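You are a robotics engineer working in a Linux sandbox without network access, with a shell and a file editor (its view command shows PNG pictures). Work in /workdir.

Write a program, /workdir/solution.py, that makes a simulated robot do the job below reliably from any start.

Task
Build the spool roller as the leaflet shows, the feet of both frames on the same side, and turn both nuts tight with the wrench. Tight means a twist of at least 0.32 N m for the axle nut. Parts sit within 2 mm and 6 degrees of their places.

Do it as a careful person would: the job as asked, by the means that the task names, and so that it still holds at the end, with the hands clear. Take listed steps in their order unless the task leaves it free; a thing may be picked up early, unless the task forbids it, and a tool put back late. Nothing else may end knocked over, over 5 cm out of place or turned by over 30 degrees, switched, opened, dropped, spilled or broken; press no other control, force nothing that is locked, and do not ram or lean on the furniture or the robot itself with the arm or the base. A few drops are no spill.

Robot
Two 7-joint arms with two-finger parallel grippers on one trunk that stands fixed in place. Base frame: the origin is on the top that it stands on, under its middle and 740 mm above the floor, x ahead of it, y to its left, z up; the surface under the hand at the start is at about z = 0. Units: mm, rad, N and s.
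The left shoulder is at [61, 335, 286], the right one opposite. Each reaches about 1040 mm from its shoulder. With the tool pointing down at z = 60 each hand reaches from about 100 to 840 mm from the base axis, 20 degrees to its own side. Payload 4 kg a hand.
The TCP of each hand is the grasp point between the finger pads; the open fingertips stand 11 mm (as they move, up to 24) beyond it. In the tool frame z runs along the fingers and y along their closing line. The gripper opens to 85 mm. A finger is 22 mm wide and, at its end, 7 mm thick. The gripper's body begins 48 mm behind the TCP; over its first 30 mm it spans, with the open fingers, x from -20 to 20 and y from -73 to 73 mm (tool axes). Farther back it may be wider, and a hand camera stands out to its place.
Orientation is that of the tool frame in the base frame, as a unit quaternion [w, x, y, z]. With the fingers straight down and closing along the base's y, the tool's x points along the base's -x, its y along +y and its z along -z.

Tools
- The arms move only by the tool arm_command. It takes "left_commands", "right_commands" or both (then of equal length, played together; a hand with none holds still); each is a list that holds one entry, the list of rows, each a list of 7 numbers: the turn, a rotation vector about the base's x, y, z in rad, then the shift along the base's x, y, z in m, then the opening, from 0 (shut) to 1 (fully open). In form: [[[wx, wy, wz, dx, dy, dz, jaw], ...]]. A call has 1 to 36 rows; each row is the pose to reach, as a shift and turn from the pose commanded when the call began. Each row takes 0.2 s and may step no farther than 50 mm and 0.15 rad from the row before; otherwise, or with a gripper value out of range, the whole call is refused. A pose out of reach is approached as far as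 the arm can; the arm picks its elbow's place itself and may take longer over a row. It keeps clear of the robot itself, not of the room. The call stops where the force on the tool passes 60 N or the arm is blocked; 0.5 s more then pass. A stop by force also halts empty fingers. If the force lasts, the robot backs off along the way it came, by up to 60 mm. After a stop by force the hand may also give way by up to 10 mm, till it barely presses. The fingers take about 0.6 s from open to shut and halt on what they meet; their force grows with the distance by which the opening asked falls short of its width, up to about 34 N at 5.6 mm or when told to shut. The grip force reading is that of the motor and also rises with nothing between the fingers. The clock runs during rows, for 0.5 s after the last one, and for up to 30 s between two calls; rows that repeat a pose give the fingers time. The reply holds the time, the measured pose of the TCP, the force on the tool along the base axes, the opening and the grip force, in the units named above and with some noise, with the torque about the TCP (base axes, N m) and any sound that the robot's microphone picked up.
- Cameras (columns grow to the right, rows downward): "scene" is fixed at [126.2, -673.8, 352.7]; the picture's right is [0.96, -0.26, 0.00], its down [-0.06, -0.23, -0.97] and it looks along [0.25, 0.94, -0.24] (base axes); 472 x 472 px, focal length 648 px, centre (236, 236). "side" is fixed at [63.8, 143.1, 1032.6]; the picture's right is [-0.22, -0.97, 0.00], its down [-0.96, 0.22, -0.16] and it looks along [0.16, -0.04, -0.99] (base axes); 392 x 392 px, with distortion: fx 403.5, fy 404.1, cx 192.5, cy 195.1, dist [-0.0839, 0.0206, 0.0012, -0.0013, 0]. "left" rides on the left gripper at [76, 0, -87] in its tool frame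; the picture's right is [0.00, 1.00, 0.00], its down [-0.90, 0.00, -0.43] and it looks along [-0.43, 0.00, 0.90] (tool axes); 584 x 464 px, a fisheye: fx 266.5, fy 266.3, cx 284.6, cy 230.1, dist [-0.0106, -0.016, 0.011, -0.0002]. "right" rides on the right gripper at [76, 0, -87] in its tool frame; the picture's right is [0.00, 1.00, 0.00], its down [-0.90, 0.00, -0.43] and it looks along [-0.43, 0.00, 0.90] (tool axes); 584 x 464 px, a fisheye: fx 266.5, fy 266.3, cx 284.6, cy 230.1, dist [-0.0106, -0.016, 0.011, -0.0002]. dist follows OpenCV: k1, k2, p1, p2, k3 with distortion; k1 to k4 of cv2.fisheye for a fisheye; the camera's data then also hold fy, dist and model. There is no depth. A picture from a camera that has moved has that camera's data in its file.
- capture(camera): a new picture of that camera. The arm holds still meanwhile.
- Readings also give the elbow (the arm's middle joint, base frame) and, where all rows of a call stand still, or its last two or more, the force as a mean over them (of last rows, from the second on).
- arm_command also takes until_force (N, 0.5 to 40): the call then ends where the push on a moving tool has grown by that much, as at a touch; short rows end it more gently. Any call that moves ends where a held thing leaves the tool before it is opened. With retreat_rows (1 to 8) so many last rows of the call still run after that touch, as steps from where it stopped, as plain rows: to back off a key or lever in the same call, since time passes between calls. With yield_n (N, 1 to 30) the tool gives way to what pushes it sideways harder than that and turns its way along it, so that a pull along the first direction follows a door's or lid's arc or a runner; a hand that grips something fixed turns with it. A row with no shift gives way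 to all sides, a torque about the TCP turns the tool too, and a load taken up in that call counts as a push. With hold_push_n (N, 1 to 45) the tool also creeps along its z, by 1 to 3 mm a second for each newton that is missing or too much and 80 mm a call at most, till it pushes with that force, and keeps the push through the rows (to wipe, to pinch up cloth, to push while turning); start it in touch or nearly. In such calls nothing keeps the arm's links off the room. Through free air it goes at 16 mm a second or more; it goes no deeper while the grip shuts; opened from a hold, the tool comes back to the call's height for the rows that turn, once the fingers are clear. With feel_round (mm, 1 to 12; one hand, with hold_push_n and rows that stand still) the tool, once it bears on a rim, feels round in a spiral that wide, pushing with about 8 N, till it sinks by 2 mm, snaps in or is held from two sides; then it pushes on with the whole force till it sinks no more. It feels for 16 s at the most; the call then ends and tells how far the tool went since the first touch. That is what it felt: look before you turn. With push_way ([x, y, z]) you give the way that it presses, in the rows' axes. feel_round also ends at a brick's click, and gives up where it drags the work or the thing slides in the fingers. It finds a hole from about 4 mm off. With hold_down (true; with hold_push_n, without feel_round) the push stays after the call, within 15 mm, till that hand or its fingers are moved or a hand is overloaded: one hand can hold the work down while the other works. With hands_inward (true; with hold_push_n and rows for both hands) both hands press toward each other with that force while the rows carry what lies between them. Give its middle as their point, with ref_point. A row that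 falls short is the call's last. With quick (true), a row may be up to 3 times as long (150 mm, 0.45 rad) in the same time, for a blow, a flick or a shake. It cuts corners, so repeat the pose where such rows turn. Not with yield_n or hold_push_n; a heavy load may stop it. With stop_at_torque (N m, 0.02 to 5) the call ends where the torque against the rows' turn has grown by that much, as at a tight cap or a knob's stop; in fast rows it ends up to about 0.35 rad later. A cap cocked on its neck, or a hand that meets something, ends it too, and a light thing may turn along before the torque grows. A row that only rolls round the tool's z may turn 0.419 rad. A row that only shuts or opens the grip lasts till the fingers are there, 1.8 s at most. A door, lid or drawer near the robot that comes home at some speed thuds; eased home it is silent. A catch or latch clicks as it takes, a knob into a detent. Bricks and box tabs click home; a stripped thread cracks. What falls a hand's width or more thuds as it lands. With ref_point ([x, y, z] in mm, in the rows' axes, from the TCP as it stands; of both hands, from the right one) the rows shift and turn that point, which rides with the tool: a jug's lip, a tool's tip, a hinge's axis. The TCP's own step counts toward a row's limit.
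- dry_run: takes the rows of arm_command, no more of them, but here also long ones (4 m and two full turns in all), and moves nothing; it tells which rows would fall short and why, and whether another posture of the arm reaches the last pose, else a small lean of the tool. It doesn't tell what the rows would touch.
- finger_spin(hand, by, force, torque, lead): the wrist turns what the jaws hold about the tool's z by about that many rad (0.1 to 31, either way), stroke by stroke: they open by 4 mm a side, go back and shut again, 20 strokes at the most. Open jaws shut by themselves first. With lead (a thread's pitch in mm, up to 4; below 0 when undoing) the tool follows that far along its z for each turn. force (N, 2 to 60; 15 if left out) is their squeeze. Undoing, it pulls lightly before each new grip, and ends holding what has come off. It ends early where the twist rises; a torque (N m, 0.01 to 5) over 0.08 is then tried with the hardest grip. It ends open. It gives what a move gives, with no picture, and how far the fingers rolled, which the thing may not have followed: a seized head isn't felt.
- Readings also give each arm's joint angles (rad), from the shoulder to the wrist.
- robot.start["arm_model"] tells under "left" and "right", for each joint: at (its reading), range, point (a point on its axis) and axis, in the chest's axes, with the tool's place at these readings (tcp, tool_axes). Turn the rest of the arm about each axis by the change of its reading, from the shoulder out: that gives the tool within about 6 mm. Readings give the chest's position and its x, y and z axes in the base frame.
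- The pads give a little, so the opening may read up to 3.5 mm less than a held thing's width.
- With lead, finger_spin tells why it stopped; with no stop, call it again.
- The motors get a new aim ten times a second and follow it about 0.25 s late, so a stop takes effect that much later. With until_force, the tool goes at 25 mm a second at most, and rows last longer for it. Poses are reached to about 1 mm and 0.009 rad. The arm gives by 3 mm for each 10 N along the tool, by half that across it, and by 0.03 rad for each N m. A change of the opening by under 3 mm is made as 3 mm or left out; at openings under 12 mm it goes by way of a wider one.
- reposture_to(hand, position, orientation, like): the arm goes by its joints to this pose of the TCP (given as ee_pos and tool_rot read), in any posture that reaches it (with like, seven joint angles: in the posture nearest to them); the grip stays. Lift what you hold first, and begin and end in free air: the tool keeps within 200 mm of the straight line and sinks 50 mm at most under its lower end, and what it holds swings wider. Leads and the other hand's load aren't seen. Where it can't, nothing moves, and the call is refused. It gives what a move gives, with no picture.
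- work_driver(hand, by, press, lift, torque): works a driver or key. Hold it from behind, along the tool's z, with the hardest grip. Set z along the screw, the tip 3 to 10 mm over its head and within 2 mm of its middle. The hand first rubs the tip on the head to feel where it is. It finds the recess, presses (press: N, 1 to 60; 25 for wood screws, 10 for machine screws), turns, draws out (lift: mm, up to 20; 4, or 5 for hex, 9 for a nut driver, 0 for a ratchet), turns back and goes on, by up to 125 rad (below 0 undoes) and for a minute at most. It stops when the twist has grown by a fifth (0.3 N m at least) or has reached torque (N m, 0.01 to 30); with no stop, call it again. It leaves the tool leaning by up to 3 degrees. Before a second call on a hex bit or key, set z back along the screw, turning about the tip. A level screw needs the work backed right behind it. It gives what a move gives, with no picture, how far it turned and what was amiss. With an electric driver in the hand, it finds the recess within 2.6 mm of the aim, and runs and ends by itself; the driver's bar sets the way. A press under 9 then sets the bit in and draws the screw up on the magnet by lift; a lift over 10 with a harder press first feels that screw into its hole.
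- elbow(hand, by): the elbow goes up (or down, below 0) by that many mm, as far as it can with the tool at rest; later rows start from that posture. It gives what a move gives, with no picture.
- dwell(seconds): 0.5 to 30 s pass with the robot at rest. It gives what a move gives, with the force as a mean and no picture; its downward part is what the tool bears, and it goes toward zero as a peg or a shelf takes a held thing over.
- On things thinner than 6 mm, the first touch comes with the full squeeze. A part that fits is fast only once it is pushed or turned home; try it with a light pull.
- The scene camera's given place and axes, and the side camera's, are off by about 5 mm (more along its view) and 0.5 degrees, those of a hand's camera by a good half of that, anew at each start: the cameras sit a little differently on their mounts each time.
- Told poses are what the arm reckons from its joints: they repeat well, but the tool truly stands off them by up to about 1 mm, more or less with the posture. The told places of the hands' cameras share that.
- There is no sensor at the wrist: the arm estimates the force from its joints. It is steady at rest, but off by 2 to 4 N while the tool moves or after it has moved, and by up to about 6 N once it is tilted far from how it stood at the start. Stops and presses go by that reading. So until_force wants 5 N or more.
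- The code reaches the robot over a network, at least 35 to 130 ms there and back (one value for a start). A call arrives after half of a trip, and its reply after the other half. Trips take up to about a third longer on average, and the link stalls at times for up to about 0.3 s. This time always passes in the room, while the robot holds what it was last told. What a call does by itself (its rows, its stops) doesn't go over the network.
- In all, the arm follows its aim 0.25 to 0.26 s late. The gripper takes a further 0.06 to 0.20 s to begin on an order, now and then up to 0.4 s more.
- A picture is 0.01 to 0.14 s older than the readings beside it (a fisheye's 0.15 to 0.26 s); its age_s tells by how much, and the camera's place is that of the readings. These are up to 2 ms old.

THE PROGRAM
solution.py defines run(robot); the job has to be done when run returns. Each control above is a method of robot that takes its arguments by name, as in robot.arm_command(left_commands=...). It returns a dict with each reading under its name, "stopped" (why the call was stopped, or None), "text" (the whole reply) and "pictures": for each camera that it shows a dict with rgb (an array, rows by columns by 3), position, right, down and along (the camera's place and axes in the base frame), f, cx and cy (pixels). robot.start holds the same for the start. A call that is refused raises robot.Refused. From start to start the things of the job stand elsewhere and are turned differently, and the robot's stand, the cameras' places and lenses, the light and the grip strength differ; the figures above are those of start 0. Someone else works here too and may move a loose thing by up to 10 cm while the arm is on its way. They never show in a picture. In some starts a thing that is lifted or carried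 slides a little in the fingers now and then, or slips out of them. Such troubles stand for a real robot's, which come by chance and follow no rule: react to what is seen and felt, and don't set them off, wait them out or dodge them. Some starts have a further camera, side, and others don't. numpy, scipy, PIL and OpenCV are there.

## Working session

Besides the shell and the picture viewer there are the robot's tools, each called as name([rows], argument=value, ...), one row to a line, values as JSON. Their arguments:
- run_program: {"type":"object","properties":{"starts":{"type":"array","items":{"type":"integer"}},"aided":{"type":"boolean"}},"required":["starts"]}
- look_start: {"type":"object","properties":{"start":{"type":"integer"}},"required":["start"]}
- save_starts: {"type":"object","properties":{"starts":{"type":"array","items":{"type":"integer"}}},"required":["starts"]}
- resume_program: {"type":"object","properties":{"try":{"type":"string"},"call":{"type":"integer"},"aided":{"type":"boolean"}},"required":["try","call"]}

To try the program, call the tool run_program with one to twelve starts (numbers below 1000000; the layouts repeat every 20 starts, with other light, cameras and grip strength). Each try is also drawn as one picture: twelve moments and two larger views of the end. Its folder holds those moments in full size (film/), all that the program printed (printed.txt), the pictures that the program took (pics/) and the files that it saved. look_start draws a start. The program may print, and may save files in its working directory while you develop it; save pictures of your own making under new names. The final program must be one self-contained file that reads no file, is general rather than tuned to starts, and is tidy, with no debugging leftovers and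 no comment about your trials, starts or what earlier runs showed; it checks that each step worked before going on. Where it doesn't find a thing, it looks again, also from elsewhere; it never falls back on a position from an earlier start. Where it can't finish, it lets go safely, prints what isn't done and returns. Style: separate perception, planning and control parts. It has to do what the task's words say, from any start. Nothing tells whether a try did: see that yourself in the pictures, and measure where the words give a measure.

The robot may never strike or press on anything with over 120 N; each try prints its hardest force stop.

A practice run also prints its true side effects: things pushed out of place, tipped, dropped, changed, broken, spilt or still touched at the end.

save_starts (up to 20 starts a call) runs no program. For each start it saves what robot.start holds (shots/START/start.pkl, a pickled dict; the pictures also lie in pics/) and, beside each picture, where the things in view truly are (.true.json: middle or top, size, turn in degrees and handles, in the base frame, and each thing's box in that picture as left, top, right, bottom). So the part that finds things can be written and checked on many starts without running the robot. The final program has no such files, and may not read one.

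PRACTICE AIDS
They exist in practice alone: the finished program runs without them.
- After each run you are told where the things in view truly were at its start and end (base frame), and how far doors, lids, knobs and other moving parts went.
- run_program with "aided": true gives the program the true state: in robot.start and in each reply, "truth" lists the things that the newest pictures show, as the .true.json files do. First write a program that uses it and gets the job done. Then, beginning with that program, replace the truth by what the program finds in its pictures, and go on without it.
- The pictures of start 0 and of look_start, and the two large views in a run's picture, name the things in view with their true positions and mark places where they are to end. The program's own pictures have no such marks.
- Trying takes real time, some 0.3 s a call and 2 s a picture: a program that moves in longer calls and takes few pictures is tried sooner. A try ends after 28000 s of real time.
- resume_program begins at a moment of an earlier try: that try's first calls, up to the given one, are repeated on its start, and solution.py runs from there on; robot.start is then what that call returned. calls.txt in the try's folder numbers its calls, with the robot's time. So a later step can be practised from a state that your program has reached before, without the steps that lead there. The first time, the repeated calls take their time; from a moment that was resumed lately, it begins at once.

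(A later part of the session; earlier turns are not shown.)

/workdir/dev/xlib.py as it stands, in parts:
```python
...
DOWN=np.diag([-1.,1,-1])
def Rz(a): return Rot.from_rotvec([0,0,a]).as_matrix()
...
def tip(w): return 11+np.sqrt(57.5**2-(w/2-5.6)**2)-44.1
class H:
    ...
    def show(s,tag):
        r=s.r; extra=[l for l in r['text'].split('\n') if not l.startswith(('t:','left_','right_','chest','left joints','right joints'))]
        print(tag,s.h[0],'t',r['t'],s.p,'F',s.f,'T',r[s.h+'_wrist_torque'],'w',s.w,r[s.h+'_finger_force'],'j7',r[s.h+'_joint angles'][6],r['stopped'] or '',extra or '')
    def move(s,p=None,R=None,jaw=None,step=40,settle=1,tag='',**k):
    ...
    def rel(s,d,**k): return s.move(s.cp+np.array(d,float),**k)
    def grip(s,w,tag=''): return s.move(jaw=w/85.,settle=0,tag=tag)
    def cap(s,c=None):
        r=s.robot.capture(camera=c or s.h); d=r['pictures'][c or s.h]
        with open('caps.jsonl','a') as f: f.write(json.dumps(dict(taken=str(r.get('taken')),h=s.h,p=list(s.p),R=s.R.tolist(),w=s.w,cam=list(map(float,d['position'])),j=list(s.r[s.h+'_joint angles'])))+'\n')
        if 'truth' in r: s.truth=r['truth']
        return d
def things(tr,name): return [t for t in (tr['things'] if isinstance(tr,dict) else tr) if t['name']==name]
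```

View /tmp/a.png

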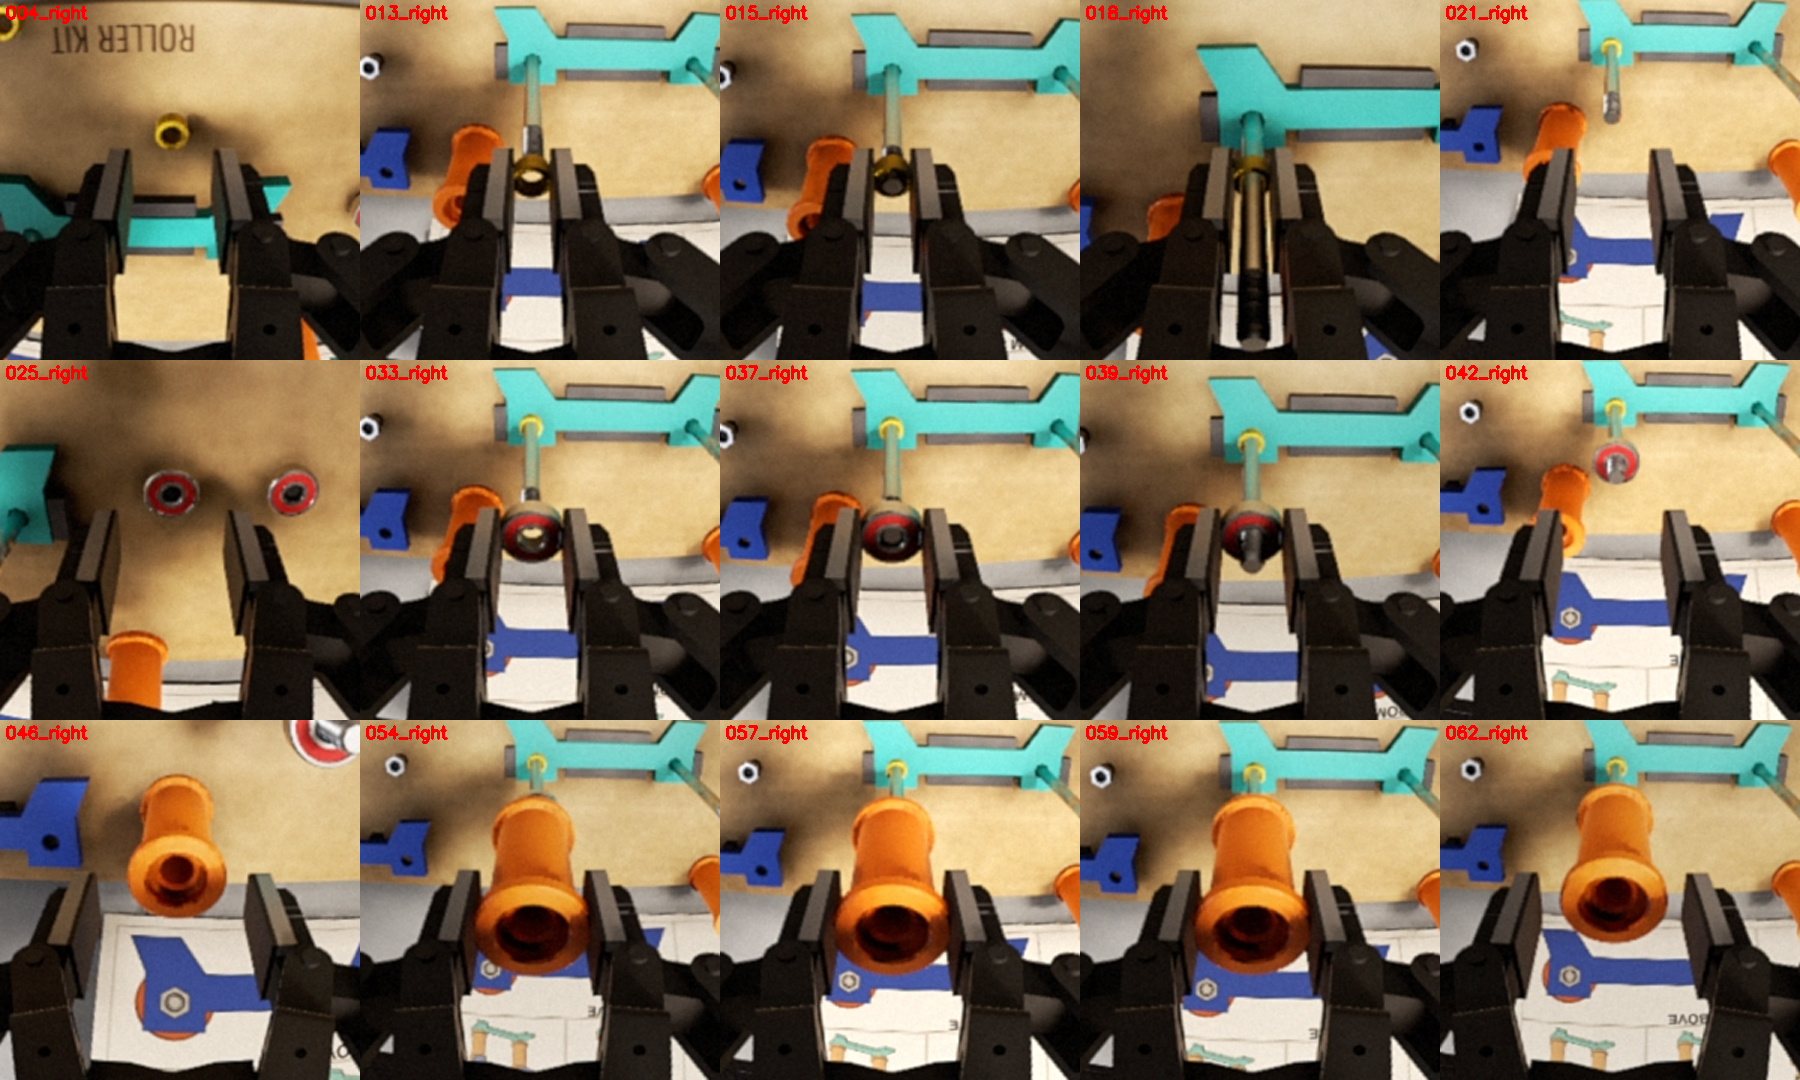

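```bash
cd /workdir; sed -n 26,36p runs/004_start17/calls.txt; python3 - <<'E'
import json,numpy as np
np.set_printoptions(suppress=True,precision=2)
for l in list(open('/workdir/runs/004_start17/caps.jsonl'))[:12]:
    d=json.loads(l); R=np.array(d['R']); print(d['taken'],np.array(d['p']),R.T@(np.array(d['cam'])-d['p']))
E
cat > dev/x2.py <<'E'
def run(robot):
    R=H(robot,'right'); R.jaw=0; R.show('start')
    R.rel([0,0,1.5],tag='up')
    R.rel([0,0,-8],step=4,settle=0,tag='a')
    for i in range(7):
        R.rel([0,0,-2],settle=2,tag='s')
        if R.f[2]>25: break
    for i in range(3):
        if R.f[2]>25: break
        R.rel([0,0,-8],step=4,settle=2,tag='s')
    R.cap()
    R.grip(34,'open'); R.move(settle=3); R.cap(); print([(t['name'],t['centre'],t['tilt']) for t in R.truth if 'tilt' in t and t['name']=='skate bearing'])
E
cat dev/xlib.py dev/x2.py > solution.py
```

```text
26 31.2 s arm_command
27 32.7 s arm_command
28 32.8 s capture
29 34.2 s arm_command
30 51.2 s arm_command
31 51.2 s capture
32 52.9 s arm_command
33 52.9 s capture
34 53.9 s arm_command
35 55.2 s arm_command
36 55.3 s capture
 [246.8  29.1  70.4] [ 75.92  -0.76 -86.36]
 [305.2 -40.4 156.7] [ 75.93  -0.56 -86.35]
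 [304.9 -40.1 142.2] [ 75.82  -0.86 -86.46]
 [305.1 -40.2  83.5] [ 75.72  -0.76 -86.85]
 [305.1 -40.3 190.2] [ 76.03  -0.66 -86.15]
 [290.2 128.1  74.7] [ 75.82  -0.56 -86.65]
 [305.  -39.8 155.8] [ 75.9  -0.6 -86.3]
 [305.  -40.2 147. ] [ 75.98  -0.54 -86.46]
 [304.7 -40.6 133.1] [ 75.69  -0.71 -86.51]
 [304.5 -42.2 190.6] [ 75.87  -0.63 -86.45]
 [367.4 -78.6 113.1] [ 75.67  -0.54 -86.45]
 [304.9 -41.8 199.4] [ 75.83  -0.67 -86.35]
```

resume_program(try="004_start17", call=30, aided=true)

```text
start 17: the program ran to its end; ended at 68 s after 16 calls; force stops 0; side effects: none; picture: runs/005_start17/film.png
truly, at the start (base frame, mm): axle spacer middle [230.0, 280.0, 18.0], turned -90.0 degrees; axle spacer middle [206.0, 115.0, 18.0], turned 168.0 degrees; skate bearing middle [290.0, 278.0, 23.0], turned -90.0 degrees; skate bearing middle [290.0, 228.0, 23.0], turned -90.0 degrees; flanged roller middle [402.0, 108.0, 48.0], turned 37.0 degrees; axle spacer middle [200.0, -34.0, 18.0], turned 39.0 degrees; axle spacer middle [247.0, 29.0, 18.0], turned -17.0 degrees; skate bearing middle [290.0, 178.0, 23.0], turned -90.0 degrees; skate bearing middle [290.0, 128.0, 23.0], turned -90.0 degrees; flanged roller middle [368.0, -77.0, 48.0], turned -3.0 degrees; side frame middle [371.0, -190.0, 28.0], turned -90.0 degrees; axle nut middle [305.0, -140.0, 25.0], turned -90.0 degrees; axle nut middle [305.0, -195.0, 25.0], turned -90.0 degrees; axle frame middle [296.0, 10.0, 70.0], turned -90.0 degrees; roller leaflet middle [550.0, 83.0, 133.0], turned -93.0 degrees; roller kit board middle [305.0, 10.0, 13.0], turned -90.0 degrees
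truly, at the end (base frame, mm): axle spacer middle [230.0, 280.0, 18.0], turned -90.0 degrees; axle spacer middle [206.0, 115.0, 18.0], turned 168.0 degrees; skate bearing middle [290.0, 278.0, 23.0], turned -90.0 degrees; skate bearing middle [290.0, 228.0, 23.0], turned -90.0 degrees; flanged roller middle [402.0, 108.0, 48.0], turned 37.0 degrees; axle spacer middle [200.0, -34.0, 18.0], turned 39.0 degrees; axle spacer middle [305.0, -40.0, 26.0], turned -14.0 degrees; skate bearing middle [290.0, 178.0, 23.0], turned -90.0 degrees; skate bearing middle [305.0, -40.0, 84.0], turned -91.0 degrees; flanged roller middle [368.0, -77.0, 48.0], turned -3.0 degrees; side frame middle [371.0, -190.0, 28.0], turned -90.0 degrees; axle nut middle [305.0, -140.0, 25.0], turned -90.0 degrees; axle nut middle [305.0, -195.0, 25.0], turned -90.0 degrees; axle frame middle [296.0, 10.0, 70.0], turned -90.0 degrees; roller kit board middle [305.0, 10.0, 13.0], turned -90.0 degrees; spanner middle [237.0, -185.0, 28.0], turned -90.0 degrees
start r t 51.2 [305.  -40.4 146.9] F [0.6 1.3 8.9] T [-0.08, -0.01, 0.13] w 22.0 31.3 j7 2.07  ['the right tool went since the first touch: [-0.9, -0.6, -3.7]']
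up r t 52.1 [304.8 -41.  147. ] F [1.6 1.7 4.7] T [0.0, -0.03, 0.13] w 22.0 31.6 j7 2.075  
a r t 53.1 [305.1 -40.2 144.7] F [-0.7 -1.7 17.6] T [0.01, -0.02, 0.23] w 22.0 31.7 j7 2.07  
s r t 54.2 [305.3 -40.3 142.1] F [-1.  -1.5 17.6] T [0.05, -0.08, 0.2] w 22.0 32.1 j7 2.068  
s r t 55.4 [305.  -40.3 140.3] F [-1.6 -1.7 18. ] T [0.12, -0.19, 0.17] w 22.0 31.6 j7 2.065  
s r t 56.5 [305.  -40.3 138.6] F [-0.9 -1.3 18. ] T [0.08, -0.08, 0.19] w 22.0 31.7 j7 2.063  
s r t 57.6 [305.  -40.4 136.3] F [-0.6 -1.3 18.3] T [0.07, -0.03, 0.16] w 22.0 32.1 j7 2.061  
s r t 58.8 [305.1 -40.4 134.5] F [-0.6 -1.4 18.3] T [0.05, -0.01, 0.2] w 22.0 31.7 j7 2.059  
s r t 60.0 [305.1 -40.3 132.1] F [-1.  -1.7 17.5] T [0.13, -0.06, 0.17] w 22.0 31.8 j7 2.058  
s r t 61.1 [305.1 -40.3 130.4] F [-0.6 -1.5 17.9] T [0.14, -0.07, 0.17] w 22.0 32.0 j7 2.056  
s r t 62.5 [305.  -40.3 122.3] F [-0.9 -1.5 18.5] T [0.14, 0.02, 0.13] w 22.0 32.2 j7 2.047  
s r t 63.8 [305.1 -40.4 114.1] F [-1.5 -1.6 18. ] T [0.18, -0.07, 0.11] w 22.0 31.6 j7 2.037  
s r t 65.2 [304.9 -40.5 106.1] F [-0.7 -1.4 18.8] T [0.21, 0.11, 0.21] w 22.0 32.0 j7 2.028  
open r t 66.6 [304.8 -40.6 106. ] F [ 0.7 -1.2  2.8] T [0.25, 0.05, 0.22] w 33.7 0.0 j7 2.026  
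[('skate bearing', [290.0, 278.0, 23.0], 0), ('skate bearing', [290.0, 228.0, 23.0], 0), ('skate bearing', [290.0, 178.0, 23.0], 0), ('skate bearing', [305.0, -40.0, 84.0], 0)]
```

```bash
cd /workdir; cat > dev/x3.py <<'E'
def run(robot):
    R=H(robot,'right'); L=H(robot,'left')
    tr=robot.start['truth']
    L.move([400,450,330]); 
    af=things(tr,'axle frame')[0]['centre']; bx,by=af[0]+9,af[1]
    AX=[np.array([bx,by-50.]),np.array([bx,by+50.])]
    sp=sorted([t['centre'] for t in things(tr,'axle spacer')],key=lambda c:c[1]); ro=sorted([t['centre'] for t in things(tr,'flanged roller')],key=lambda c:c[1])
    be=[[bx-15,by+y] for y in(118,168,218,268)]
    print(robot.dry_run(right_commands=[[[0,0,0,0,0.2,0,1],[0,0,0,-0.2,0.6,-0.2,1],[0,0.6,3,-0.2,0.,-0.2,1]]]))
    top=[190]
    def pick(x,y,ztip,w,yaw=0):
        R.move([x,y,top[0]],Rz(yaw)@DOWN,jaw=(w+14)/85,settle=0)
        R.move([x,y,ztip+tip(w)],step=30,settle=2); R.grip(0,'grip'); R.rel([0,0,25],step=12,settle=0);R.move([x,y,top[0]+(50 if w==36 else 0)],settle=0)
    def over(a,below,yaw=0):
        R.move([*a,R.cp[2]],Rz(yaw)@DOWN,settle=0); R.move([*a,126+below+4],step=25,settle=2,tag='over')
    def leave(w,a):
        R.grip(w+12,'open'); R.move([*R.cp[:2],top[0]],settle=1); R.cap(); print([(t['name'],t['centre'],t['tilt']) for t in R.truth if 'tilt' in t and np.hypot(*(np.array(t['centre'][:2])-a))<15])
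    def press(z,step,fmax=42):
        while R.p[2]>z+1 and R.f[2]<fmax:
            R.move([*R.cp[:2],R.cp[2]-min(step,max(R.p[2]-z,1.5))],step=5,settle=1,tag=' press')
    def unload():
        R.move([*R.cp[:2],R.p[2]],settle=0)
    def spacer(c,a,z):
        pick(c[0],c[1],16,13); over(a,tip(13)+2)
        r=R.rel([0,0,-12],step=4,until_force=6,tag='ins')
        if r['stopped']: R.move(settle=3,hold_push_n=10,feel_round=3,tag='feel')
        R.move([*R.cp[:2],z],step=15,tag='slide'); leave(13,a)
    for i in(0,1): spacer(sp[i],AX[i],84)
    for i in(0,1):
        pick(*be[i],21,22); over(AX[i],tip(22)+2); press(140,5); press(84,25); unload(); leave(22,AX[i])
    for i in(0,1):
        pick(ro[i][0],ro[i][1],60,36); over(AX[i],tip(36)+46); R.move([*AX[i],135],step=15,tag='in'); press(103,7); press(93,3); unload(); leave(36,AX[i])
    for i in(0,1):
        pick(*be[2+i],22.5,22); over(AX[i],tip(22)+3.5); press(140,5); press(126,10); press(122.5,2); unload(); R.grip(30); R.rel([0,0,8]); R.grip(11); press(119,3); unload(); leave(10,AX[i])
    for i in(0,1): spacer(sp[2+i],AX[i],127)
    pick(bx+66+9-5,by-200,25,18,np.pi/2); over([bx-5,by],tip(18)+1,np.pi/2); R.cap()
    r=R.rel([0,0,-12],step=4,until_force=6,tag='ins')
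    if r['stopped']: R.move(settle=3,hold_push_n=10,feel_round=3,tag='feel')
    R.move([*R.cp[:2],127],step=4,until_force=10,tag='slide'); leave(18,np.array([bx-9,by]))
    pick(bx,by-150,23,13); over(AX[0],tip(13)+1); R.cap()
    r=R.rel([0,0,-10],step=2,until_force=6,tag='ins'); R.cap()
E
cat dev/xlib.py dev/x3.py > solution.py
```

```text
(no output)
```

run_program(starts=[17,13], aided=true)

```text
start 17: the program ran to its end; ended at 319 s after 218 calls; force stops 0; side effects: sr frame is still touched; sr nut1 is still touched; picture: runs/006_start17/film.png
truly, at the start (base frame, mm): axle spacer middle [230.0, 280.0, 18.0], turned -90.0 degrees; axle spacer middle [206.0, 115.0, 18.0], turned 168.0 degrees; skate bearing middle [290.0, 278.0, 23.0], turned -90.0 degrees; skate bearing middle [290.0, 228.0, 23.0], turned -90.0 degrees; flanged roller middle [402.0, 108.0, 48.0], turned 37.0 degrees; axle spacer middle [200.0, -34.0, 18.0], turned 39.0 degrees; axle spacer middle [247.0, 29.0, 18.0], turned -17.0 degrees; skate bearing middle [290.0, 178.0, 23.0], turned -90.0 degrees; skate bearing middle [290.0, 128.0, 23.0], turned -90.0 degrees; flanged roller middle [368.0, -77.0, 48.0], turned -3.0 degrees; side frame middle [371.0, -190.0, 28.0], turned -90.0 degrees; axle nut middle [305.0, -140.0, 25.0], turned -90.0 degrees; axle nut middle [305.0, -195.0, 25.0], turned -90.0 degrees; axle frame middle [296.0, 10.0, 70.0], turned -90.0 degrees; roller leaflet middle [550.0, 83.0, 133.0], turned -93.0 degrees; roller kit board middle [305.0, 10.0, 13.0], turned -90.0 degrees
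truly, at the end (base frame, mm): axle spacer middle [306.0, 61.0, 129.0], turned -96.0 degrees; axle spacer middle [305.0, -41.0, 111.0], turned 166.0 degrees; skate bearing middle [305.0, 60.0, 122.0], turned -90.0 degrees; skate bearing middle [305.0, -40.0, 104.0], turned -92.0 degrees; flanged roller middle [306.0, 61.0, 84.0], turned 46.0 degrees; axle spacer middle [305.0, -40.0, 26.0], turned 46.0 degrees; axle spacer middle [306.0, 60.0, 26.0], turned -15.0 degrees; skate bearing middle [305.0, 60.0, 53.0], turned -84.0 degrees; skate bearing middle [305.0, -40.0, 33.0], turned -86.0 degrees; flanged roller middle [305.0, -40.0, 65.0], turned -4.0 degrees; side frame middle [296.0, 9.0, 129.0], turned -90.0 degrees; axle nut middle [305.0, -40.0, 129.0], turned -90.0 degrees; axle nut middle [305.0, -195.0, 25.0], turned -90.0 degrees; axle frame middle [296.0, 10.0, 70.0], turned -90.0 degrees; roller kit board middle [305.0, 10.0, 13.0], turned -90.0 degrees; spanner middle [237.0, -185.0, 28.0], turned -90.0 degrees
rst touch: [-3.6, -1.0, -1.5]']
slide r t 270.6 [303.1  61.  149.9] F [-3.9 -9.8 53.4] T [-0.55, 0.01, 0.21] w 12.8 32.1 j7 1.806  
open r t 272.1 [303.1  61.3 150. ] F [0.1 0.6 2.6] T [-0.13, -0.04, 0.28] w 24.8 0.1 j7 1.805  
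[('axle spacer', [303.0, 60.0, 130.0], 1), ('skate bearing', [305.0, 60.0, 122.0], 1), ('flanged roller', [305.0, 61.0, 84.0], 2), ('axle spacer', [305.0, 60.0, 26.0], 0), ('skate bearing', [305.0, 60.0, 53.0], 3)]
grip r t 279.4 [ 374.7 -190.3   49. ] F [-1.2  0.1  1.1] T [-0.02, -0.32, 0.23] w 18.0 31.8 j7 2.948  
over r t 284.8 [300.6  10.  157.4] F [ 0.4 -0.3  6.3] T [0.01, 0.02, 0.15] w 18.0 31.8 j7 2.724  
ins r t 286.0 [300.4  10.5 156.3] F [0.8 0.  0.1] T [0.0, 0.05, 0.02] w 18.0 31.9 j7 2.724 stopped in row 3 (right hand): the force on the tool changed by as much as was asked; the commanded pose now lies on the row's line, as far along as the tool got ["stopped in row 3 (right hand): the force on the tool changed by as much as was asked; the commanded pose now lies on the row's line, as far along as the tool got"]
feel r t 303.1 [300.8   8.7 149.8] F [-0.4  0.3 11. ] T [-0.08, 0.06, 0.17] w 18.0 31.4 j7 2.717  ['the right tool went since the first touch: [0.1, -1.2, -4.7]']
slide r t 304.3 [301.3   8.4 149.9] F [-0.7 -1.   3. ] T [-0.01, 0.16, 0.23] w 18.0 31.7 j7 2.719 stopped in row 3 (right hand): the force on the tool changed by as much as was asked; the commanded pose now lies on the row's line, as far along as the tool got ["stopped in row 3 (right hand): the force on the tool changed by as much as was asked; the commanded pose now lies on the row's line, as far along as the tool got"]
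open r t 305.3 [302.3   8.1 149.5] F [-0.1 -0.4  2. ] T [-0.07, -0.04, 0.24] w 30.1 0.1 j7 2.723  
[('side frame', [297.0, 9.0, 130.0], 9), ('axle frame', [296.0, 10.0, 70.0], 0), ('roller kit board', [305.0, 10.0, 13.0], 0)]
grip r t 312.8 [ 305.5 -140.6   47. ] F [ 0.5 -1.1  1.8] T [0.12, 0.09, 0.4] w 12.8 31.9 j7 1.255  
over r t 317.7 [305.3 -40.9 155.3] F [-0.5 -0.8  1.7] T [0.1, -0.23, 0.14] w 12.8 31.6 j7 1.422  
ins r t 319.3 [305.3 -40.2 150.9] F [-0.7 -1.7  2.2] T [0.23, -0.19, 0.18] w 12.8 31.8 j7 1.417 stopped in row 5 (right hand): the force on the tool changed by as much as was asked; the commanded pose now lies on the row's line, as far along as the tool got ["stopped in row 5 (right hand): the force on the tool changed by as much as was asked; the commanded pose now lies on the row's line, as far along as the tool got"]

start 13: the program ran to its end; ended at 289 s after 216 calls; force stops 1, the hardest at 84 N; side effects: sr nut1 is still touched; picture: runs/006_start13/film.png
truly, at the start (base frame, mm): axle spacer middle [275.0, 240.0, 18.0], turned 150.0 degrees; axle spacer middle [155.0, 63.0, 18.0], turned 168.0 degrees; skate bearing middle [240.0, 228.0, 23.0], turned -90.0 degrees; skate bearing middle [240.0, 178.0, 23.0], turned -90.0 degrees; flanged roller middle [338.0, -1.0, 48.0], turned -18.0 degrees; axle spacer middle [201.0, 36.0, 18.0], turned -101.0 degrees; axle spacer middle [219.0, -186.0, 18.0], turned 96.0 degrees; skate bearing middle [240.0, 128.0, 23.0], turned -90.0 degrees; skate bearing middle [240.0, 78.0, 23.0], turned -90.0 degrees; flanged roller middle [343.0, -66.0, 48.0], turned 120.0 degrees; side frame middle [321.0, -240.0, 28.0], turned -90.0 degrees; axle nut middle [255.0, -190.0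, 25.0], turned -90.0 degrees; axle nut middle [255.0, -245.0, 25.0], turned -90.0 degrees; roller leaflet middle [536.0, -119.0, 133.0], turned -90.0 degrees; axle frame middle [246.0, -40.0, 70.0], turned -90.0 degrees; spanner middle [187.0, -235.0, 28.0], turned -90.0 degrees
truly, at the end (base frame, mm): axle spacer middle [255.0, 9.0, 95.0], turned 150.0 degrees; axle spacer middle [255.0, -91.0, 99.0], turned 166.0 degrees; skate bearing middle [240.0, 227.0, 23.0], turned -92.0 degrees; skate bearing middle [255.0, -91.0, 92.0], turned -90.0 degrees; flanged roller middle [255.0, 9.0, 65.0], turned -15.0 degrees; axle spacer middle [255.0, 9.0, 26.0], turned -109.0 degrees; axle spacer middle [219.0, -187.0, 18.0], turned 96.0 degrees; skate bearing middle [255.0, 9.0, 33.0], turned -85.0 degrees; skate bearing middle [255.0, -91.0, 27.0], turned -89.0 degrees; flanged roller middle [256.0, -91.0, 58.0], turned 120.0 degrees; side frame middle [246.0, -41.0, 105.0], turned -90.0 degrees; axle nut middle [255.0, -91.0, 127.0], turned -90.0 degrees; axle nut middle [255.0, -246.0, 25.0], turned -90.0 degrees; axle frame middle [246.0, -41.0, 70.0], turned -90.0 degrees; roller kit board middle [255.0, -41.0, 13.0], turned -90.0 degrees; spanner middle [187.0, -236.0, 28.0], turned -90.0 degrees
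e tool got"]
feel r t 255.0 [255.4  10.  122.8] F [0.  1.1 1.2] T [-0.12, 0.0, 0.02] w 13.0 30.7 j7 1.203 stopped in row 4 (right hand): it sank and bears again, or is held from two sides; the commanded pose is now the measured one ['the right tool went since the first touch: [0.2, -0.3, -29.0]', 'stops so far: 1, the hardest at 84 N', 'stopped in row 4 (right hand): it sank and bears again, or is held from two sides; the commanded pose is now the measured one']
slide r t 256.7 [255.2   9.8 126.7] F [-1.   1.   0.1] T [-0.06, -0.17, 0.01] w 13.0 30.9 j7 1.208  ['stops so far: 1, the hardest at 84 N']
open r t 257.6 [254.9   8.5 126.9] F [-1.   1.3  0.1] T [-0.11, -0.17, 0.03] w 24.8 0.1 j7 1.208  ['stops so far: 1, the hardest at 84 N']
[('axle spacer', [255.0, 10.0, 95.0], 5), ('flanged roller', [255.0, 10.0, 65.0], 0), ('axle spacer', [255.0, 9.0, 26.0], 0), ('skate bearing', [255.0, 10.0, 33.0], 0)]
grip r t 265.0 [ 324.6 -240.6   49.4] F [-0.3 -0.1  1.2] T [-0.02, -0.13, -0.01] w 18.0 31.3 j7 2.831  ['stops so far: 1, the hardest at 84 N']
over r t 270.5 [249.3 -40.9 155.3] F [-0.4  1.7  0.1] T [-0.09, -0.08, -0.11] w 18.0 30.5 j7 2.557  ['stops so far: 1, the hardest at 84 N']
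ins r t 272.1 [249.2 -40.4 142.9] F [-0.3  2.6  0.6] T [-0.32, -0.07, 0.02] w 18.0 30.7 j7 2.543  ['stops so far: 1, the hardest at 84 N']
slide r t 273.9 [249.5 -40.7 128.4] F [-0.2  1.8  3.6] T [-0.36, -0.02, 0.04] w 18.0 30.6 j7 2.522  ['stops so far: 1, the hardest at 84 N']
open r t 274.9 [249.6 -40.7 127.2] F [-0.8  2.4  0.3] T [-0.36, -0.09, 0.06] w 29.9 0.1 j7 2.517  ['stops so far: 1, the hardest at 84 N']
[('side frame', [246.0, -40.0, 105.0], 3), ('axle frame', [246.0, -40.0, 70.0], 0), ('roller kit board', [255.0, -41.0, 13.0], 0)]
grip r t 282.3 [ 254.3 -191.1   47. ] F [-1.3  0.9  1.2] T [-0.15, -0.2, -0.17] w 13.0 31.3 j7 1.077  ['stops so far: 1, the hardest at 84 N']
over r t 287.2 [254.9 -90.7 155.1] F [-1.3  3.5  1.7] T [-0.41, -0.23, -0.01] w 13.0 31.2 j7 1.358  ['stops so far: 1, the hardest at 84 N']
ins r t 288.9 [254.4 -91.  149.2] F [-1.5  2.3  2.6] T [-0.26, -0.22, 0.01] w 13.0 31.3 j7 1.346 stopped in row 5 (right hand): the force on the tool changed by as much as was asked; the commanded pose now lies on the row's line, as far along as the tool got ['stops so far: 1, the hardest at 84 N', "stopped in row 5 (right hand): the force on the tool changed by as much as was asked; the commanded pose now lies on the row's line, as far along as the tool got"]
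```

```bash
ls /workdir/runs
```

```text
002_start0
003_start0
004_start17
005_start17
006_start13
006_start17
```

```bash
cd /workdir/runs; ls -l --time-style=full-iso 006_start1*/printed.txt 006_start1*/caps.jsonl 006_start1*/solution.py| cut -c30-; sed -e "s/ \[\"stopped.*//; s/\['stops so far[^]]*\]//; s/ T \[[^]]*\]//; s/ j7 [0-9.]*//; s/stopped in row/STOP/; s/(right hand): the force on.*//" 006_start17/printed.txt | cut -c1-600 | head -110
```

```text
6 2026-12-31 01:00:40.130966818 +0000 006_start13/caps.jsonl
9 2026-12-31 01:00:37.884187248 +0000 006_start13/printed.txt
3 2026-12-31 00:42:32.355028864 +0000 006_start13/solution.py
2 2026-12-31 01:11:14.194986422 +0000 006_start17/caps.jsonl
4 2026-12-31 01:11:12.721692407 +0000 006_start17/printed.txt
3 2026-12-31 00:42:32.829047289 +0000 006_start17/solution.py
{'stopped': None, 'text': 'right hand would fall short: row 2, 3 (row 2: joint 4 at its end (1 is at the shoulder); short by 274.0 mm and 0.0 rad; another posture of the arm reaches the last pose)', 'right hand would fall short': 'row 2, 3 (row 2: joint 4 at its end (1 is at the shoulder); short by 274.0 mm and 0.0 rad; another posture of the arm reaches the last pose)', 'truth': [{'name': 'axle spacer', 'centre': [230.0, 280.0, 18.0], 'size': [13.0, 13.0, 8.0], 'yaw': -90.0, 'tilt': 0, 'foot_top_z': [14.0, 22.0]}, {'name': 'axle spacer', 'centre': [206.0, 115.0, 18.0], 'size': [13.0, 13.0, 8.
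grip r t 6.8 [199.9 -34.   40.3] F [-0.4 -0.7  0.6] w 12.8 31.6  
over r t 12.1 [304.9 -40.4 155.9] F [-0.3 -1.2  1.2] w 12.8 31.7  
ins r t 13.5 [305.  -40.3 144.1] F [-0.5 -0.2  1.1] w 12.8 32.1  
slide r t 15.2 [304.6 -40.   83.7] F [0.4 0.  1.2] w 12.8 31.8  
open r t 16.2 [304.6 -40.   83.6] F [ 0.4 -0.1  1. ] w 24.8 0.2  
[('axle spacer', [305.0, -40.0, 26.0], 0)]
grip r t 21.8 [247.4  29.   40.1] F [ 0.4 -1.9  1.2] w 12.4 32.3  
over r t 26.8 [304.5  59.9 156.3] F [-0.1 -0.5  0.7] w 12.4 31.1  
ins r t 28.1 [305.   60.5 144.6] F [-0.7  0.1  1.8] w 12.4 31.1  
slide r t 29.9 [305.   59.8  83.9] F [1.  0.5 0.7] w 12.4 31.7  
open r t 30.8 [305.1  59.9  84. ] F [1.  0.3 0.8] w 24.8 0.0  
[('axle spacer', [305.0, 60.0, 26.0], 0)]
grip r t 36.4 [290.2 128.3  45.2] F [-1.8  0.3  2.6] w 22.0 32.0  
over r t 43.1 [305.6 -39.7 155.8] F [ 0.2 -1.   0.4] w 22.0 31.8  
 press r t 44.0 [305.4 -39.5 151.2] F [ 0.2 -0.1  0.8] w 22.0 31.7  
 press r t 45.0 [305.7 -39.5 150.9] F [-1.2 -2.5 11.6] w 22.0 32.1  
 press r t 45.9 [306.  -39.5 146.6] F [ 0.  -3.  13.1] w 22.0 31.3  
 press r t 46.9 [305.8 -39.4 144.8] F [-1.  -4.2 19. ] w 22.0 31.6  
 press r t 47.8 [306.1 -39.4 139. ] F [-1.3 -4.9 19.8] w 22.0 31.5  
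 press r t 49.6 [306.3 -39.3 113.9] F [ 0.1 -3.6 18. ] w 21.6 32.0  
 press r t 51.3 [306.5 -39.3  88.5] F [-0.7 -2.4 18. ] w 21.6 31.7  
 press r t 52.3 [306.6 -39.4  83.9] F [-0.5 -2.3 17.2] w 21.6 31.1  
open r t 54.4 [306.6 -39.5  83.7] F [ 0.  -0.1  1.1] w 34.4 0.1  
[('axle spacer', [305.0, -40.0, 26.0], 0), ('skate bearing', [305.0, -39.0, 71.0], 1)]
grip r t 62.2 [290.  177.5  45.4] F [1.8 0.1 1.2] w 22.0 31.9  
over r t 69.2 [305.3  59.7 155.8] F [-0.4 -0.2  1.7] w 22.0 32.2  
 press r t 70.2 [304.9  59.5 151.6] F [-0.4 -1.3  2. ] w 22.0 31.6  
 press r t 71.1 [305.2  60.2 151.1] F [-1.5 -3.2 11.7] w 22.0 32.2  
 press r t 72.0 [305.8  60.4 149.1] F [-1.  -3.3 16.3] w 22.0 32.0  
 press r t 73.0 [305.6  60.7 147.5] F [-1.7 -3.8 21.5] w 22.0 31.9  
 press r t 74.0 [306.2  60.9 141.9] F [ 1.1 -3.6 21.4] w 22.0 31.1  
 press r t 74.9 [306.   60.8 140. ] F [ 0.8 -3.7 21.5] w 21.6 31.6  
 press r t 76.7 [306.1  60.4 109.1] F [ 1.9 -0.9 11. ] w 23.6 26.0  
 press r t 78.4 [305.8  61.5  96.1] F [-2.5 -6.7 33.4] w 14.0 29.4  
 press r t 79.7 [306.4  62.4  95.3] F [ -6.7 -11.8  56.2] w 14.0 29.5  
open r t 82.5 [305.9  61.4  95.1] F [0.5 0.1 2.3] w 33.7 0.0  
[('axle spacer', [306.0, 61.0, 26.0], 0), ('skate bearing', [305.0, 60.0, 123.0], 5)]
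grip r t 88.8 [368.4 -77.6  83.1] F [-0.1 -1.1  0. ] w 35.6 32.2  
over r t 93.9 [304.9 -40.1 198.6] F [0.7 0.2 0.3] w 35.6 31.7  
in r t 95.6 [305.1 -40.4 136.6] F [-0.4 -2.4  6.5] w 35.6 31.4  
 press r t 96.8 [306.3 -39.7 133.9] F [ 0.2 -3.7 16.4] w 35.6 31.7  
 press r t 97.9 [306.9 -39.6 127.4] F [ 0.1 -3.9 17.6] w 35.6 32.2  
 press r t 99.1 [307.1 -39.4 120.1] F [ 0.1 -2.6 18.1] w 35.6 31.4  
 press r t 100.2 [307.4 -39.4 113.1] F [ 0.4 -2.1 17.2] w 35.6 31.5  
 press r t 101.3 [307.2 -39.2 106. ] F [ 0.3 -3.6 17.3] w 35.6 32.2  
 press r t 102.3 [307.2 -39.3 103.4] F [ 0.  -2.1 17.4] w 35.6 31.7  
 press r t 103.2 [307.3 -39.3 100.2] F [ 0.9 -2.5 17.7] w 35.6 32.3  
 press r t 104.2 [307.4 -38.9  99.2] F [ 0.6 -2.5 21.4] w 35.6 31.8  
 press r t 105.1 [307.5 -38.4  98.2] F [ 0.  -3.8 25.8] w 35.6 32.1  
 press r t 106.1 [307.7 -38.3  94.9] F [ 0.4 -2.  25.9] w 35.3 31.2  
 press r t 107.1 [307.6 -38.2  92.9] F [-0.1 -1.9 25.8] w 35.3 30.9  
open r t 109.4 [307.3 -38.4  92.9] F [ 0.6 -0.8  2.7] w 48.1 0.2  
[('axle spacer', [304.0, -40.0, 26.0], 1), ('skate bearing', [305.0, -40.0, 33.0], 1), ('flanged roller', [305.0, -40.0, 65.0], 1)]
grip r t 115.9 [401.9 108.   82.9] F [ 0.3 -0.4  2.9] w 35.3 32.1  
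over r t 122.4 [304.9  60.3 198.9] F [0. 0. 1.] w 34.7 32.1  
in r t 124.1 [308.2  63.7 149.5] F [ 1.3 -3.7 29.2] w 34.0 29.3  
 press r t 125.3 [308.3  63.8 142.9] F [ 1.3 -5.  29.8] w 34.0 29.3  
 press r t 126.4 [307.9  62.9 134.2] F [-0.1 -5.  26.7] w 32.4 30.7  
 press r t 127.6 [307.6  63.3 129.5] F [-1.1 -6.6 30.8] w 32.0 30.0  
 press r t 128.7 [307.4  63.3 122.8] F [-1.6 -7.  31.7] w 32.0 30.5  
 press r t 129.9 [307.5  62.9 115.1] F [-2.7 -6.4 32. ] w 31.7 30.5  
 press r t 131.0 [307.   62.9 107.5] F [-1.  -5.7 30.5] w 31.7 30.8  
 press r t 132.0 [307.1  62.5 102.5] F [-1.1 -5.3 28.9] w 31.7 30.8  
 press r t 132.9 [307.   62.6  99.8] F [-1.2 -5.7 28.9] w 31.7 30.3  
 press r t 133.9 [307.   62.5  97. ] F [-1.4 -6.2 28.8] w 31.7 30.6  
 press r t 134.8 [307.   62.7  93.5] F [-1.8 -6.6 29.4] w 31.7 30.5  
open r t 137.7 [306.7  62.6  93.4] F [-0.4 -1.6  1.7] w 48.1 0.2  
[('flanged roller', [306.0, 62.0, 86.0], 3), ('axle spacer', [305.0, 61.0, 26.0], 0), ('skate bearing', [305.0, 61.0, 55.0], 3)]
grip r t 143.7 [290.  228.7  46.5] F [-0.1 -1.2  0.5] w 22.0 31.6  
over r t 149.3 [304.5 -39.5 157.1] F [-0.2 -0.7 -0.1] w 22.0 31.7  
 press r t 150.2 [304.9 -39.3 152. ] F [ 0.  -0.1  1.8] w 22.0 32.2  
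 press r t 151.2 [305.  -39.2 151.8] F [-1.6 -2.2 12.8] w 22.0 32.0  
 press r t 152.2 [305.5 -39.2 148.6] F [-1.7 -3.2 14.6] w 22.0 32.1  
 press r t 153.1 [305.6 -39.3 146.1] F [-2.3 -4.6 21. ] w 22.0 31.5  
 press r t 154.1 [305.9 -39.2 140. ] F [-2.1 -3.3 20. ] w 22.0 31.3  
 press r t 155.2 [306.5 -39.4 130.7] F [-0.4 -4.3 20.4] w 21.6 31.8  
 press r t 156.2 [306.7 -39.3 125.9] F [-0.3 -4.8 20.1] w 21.6 31.9  
 press r t 157.1 [306.7 -39.4 123.9] F [-0.7 -4.8 20.3] w 21.6 31.5  
 press r t 158.1 [306.7 -39.4 123.4] F [-0.9 -5.1 22.2] w 21.6 32.0  
 press r t 163.0 [305.4 -39.4 124.7] F [-0.5 -2.3  6.9] w 21.6 28.5  
 press r t 164.0 [305.6 -39.4 124.7] F [-1.3 -3.8 13.8] w 21.6 28.6  
 press r t 164.9 [305.6 -39.2 124.2] F [-1.8 -4.4 17.5] w 21.6 28.6  
 press r t 165.9 [305.8 -39.5 123.2] F [-2.9 -6.  23.1] w 21.6 28.7  
 press r t 166.8 [305.9 -39.5 123.1] F [-4.3 -7.3 30.6] w 21.6 28.7  
 press r t 167.8 [305.8 -39.5 123. ] F [-4.2 -9.1 37.3] w 21.6 28.5  
 press r t 168.7 [305.8 -39.5 122.9] F [ -4.8 -10.6  44.2] w 21.6 29.8  
open r t 171.4 [306.  -39.4 122.9] F [ 1.1 -1.6  1.1] w 22.3 0.4  
[('skate bearing', [305.0, -40.0, 124.0], 7), ('axle spacer', [305.0, -40.0, 26.0], 0), ('skate bearing', [305.0, -40.0, 33.0], 0), ('flanged roller', [305.0, -40.0, 65.0], 0)]
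grip r t 177.7 [289.8 277.7  46.2] F [-0.1  0.2  0.3] w 22.0 31.9  
over r t 184.6 [305.3  60.3 157.1] F [-1.2  0.1  2.6] w 22.0 31.6  
 press r t 185.5 [305.2  59.8 151.8] F [-0.9 -0.5  3.4] w 22.0 31.6  
 press r t 186.5 [305.4  60.1 151.3] F [-2.1 -2.5 11.1] w 22.0 31.5  
 press r t 187.4 [305.8  60.8 151.4] F [-3.4 -4.1 20.2] w 22.0 31.5  
 press r t 188.4 [305.9  61.  146.7] F [-3.8 -3.9 20.8] w 22.0 31.8  
 press r t 189.3 [306.2  61.4 145. ] F [-3.9 -5.1 26.7] w 22.0 32.1  
 press r t 190.3 [306.2  61.5 144.9] F [-5.3 -7.7 37.6] w 22.0 31.6  
 press r t 191.2 [305.9  61.3 144.6] F [-4.1 -9.4 44.8] w 22.0 31.7  
 press r t 196.5 [305.7  59.9 143.3] F [-2.1 -6.2 23.3] w 23.6 29.5  
 press r t 197.4 [305.8  60.1 143.3] F [-2.8 -7.4 28.3] w 23.6 29.7  
 press r t 198.4 [306.1  60.  143.4] F [-4.3 -8.7 35.1] w 23.6 29.6  
 press r t 199.4 [306.   60.4 143.3] F [ -4.4 -10.6  40.8] w 23.6 30.0  
 press r t 200.3 [306.1  60.4 142.6] F [ -5.7 -10.6  45.7] w 23.6 30.1  
open r t 203.2 [305.2  60.5 143.1] F [ 0.7 -1.1  2.9] w 22.0 0.5  
[('skate bearing', [305.0, 60.0, 124.0], 1), ('flanged roller', [306.0, 62.0, 85.0], 3), ('axle spacer', [306.0, 60.0, 26.0], 0), ('skate bearing', [305.0, 60.0, 53.0], 3)]
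grip r t 208.7 [206.2 115.7  39.4] F [-0.7 -1.1  0.2] w 12.8 31.7  
over r t 214.9 [303.7 -40.1 155.3] F [-0.1 -1.4  1. ] w 12.8 31.7  
ins r t 215.9 [304.3 -39.4 153.6] F [ 0.4 -0.3  1.1] w 12.8 31.4 STOP 2 
feel r t 233.1 [304.9 -42.4 151.5] F [2.9 0.  7.1] w 12.8 31.4  ['the right tool went since the first touch: [0.5, -3.1, -1.3]']
slide r t 234.2 [305.5 -40.3 131.9] F [ 1.1  0.4 19.2] w 12.4 31.7  
```

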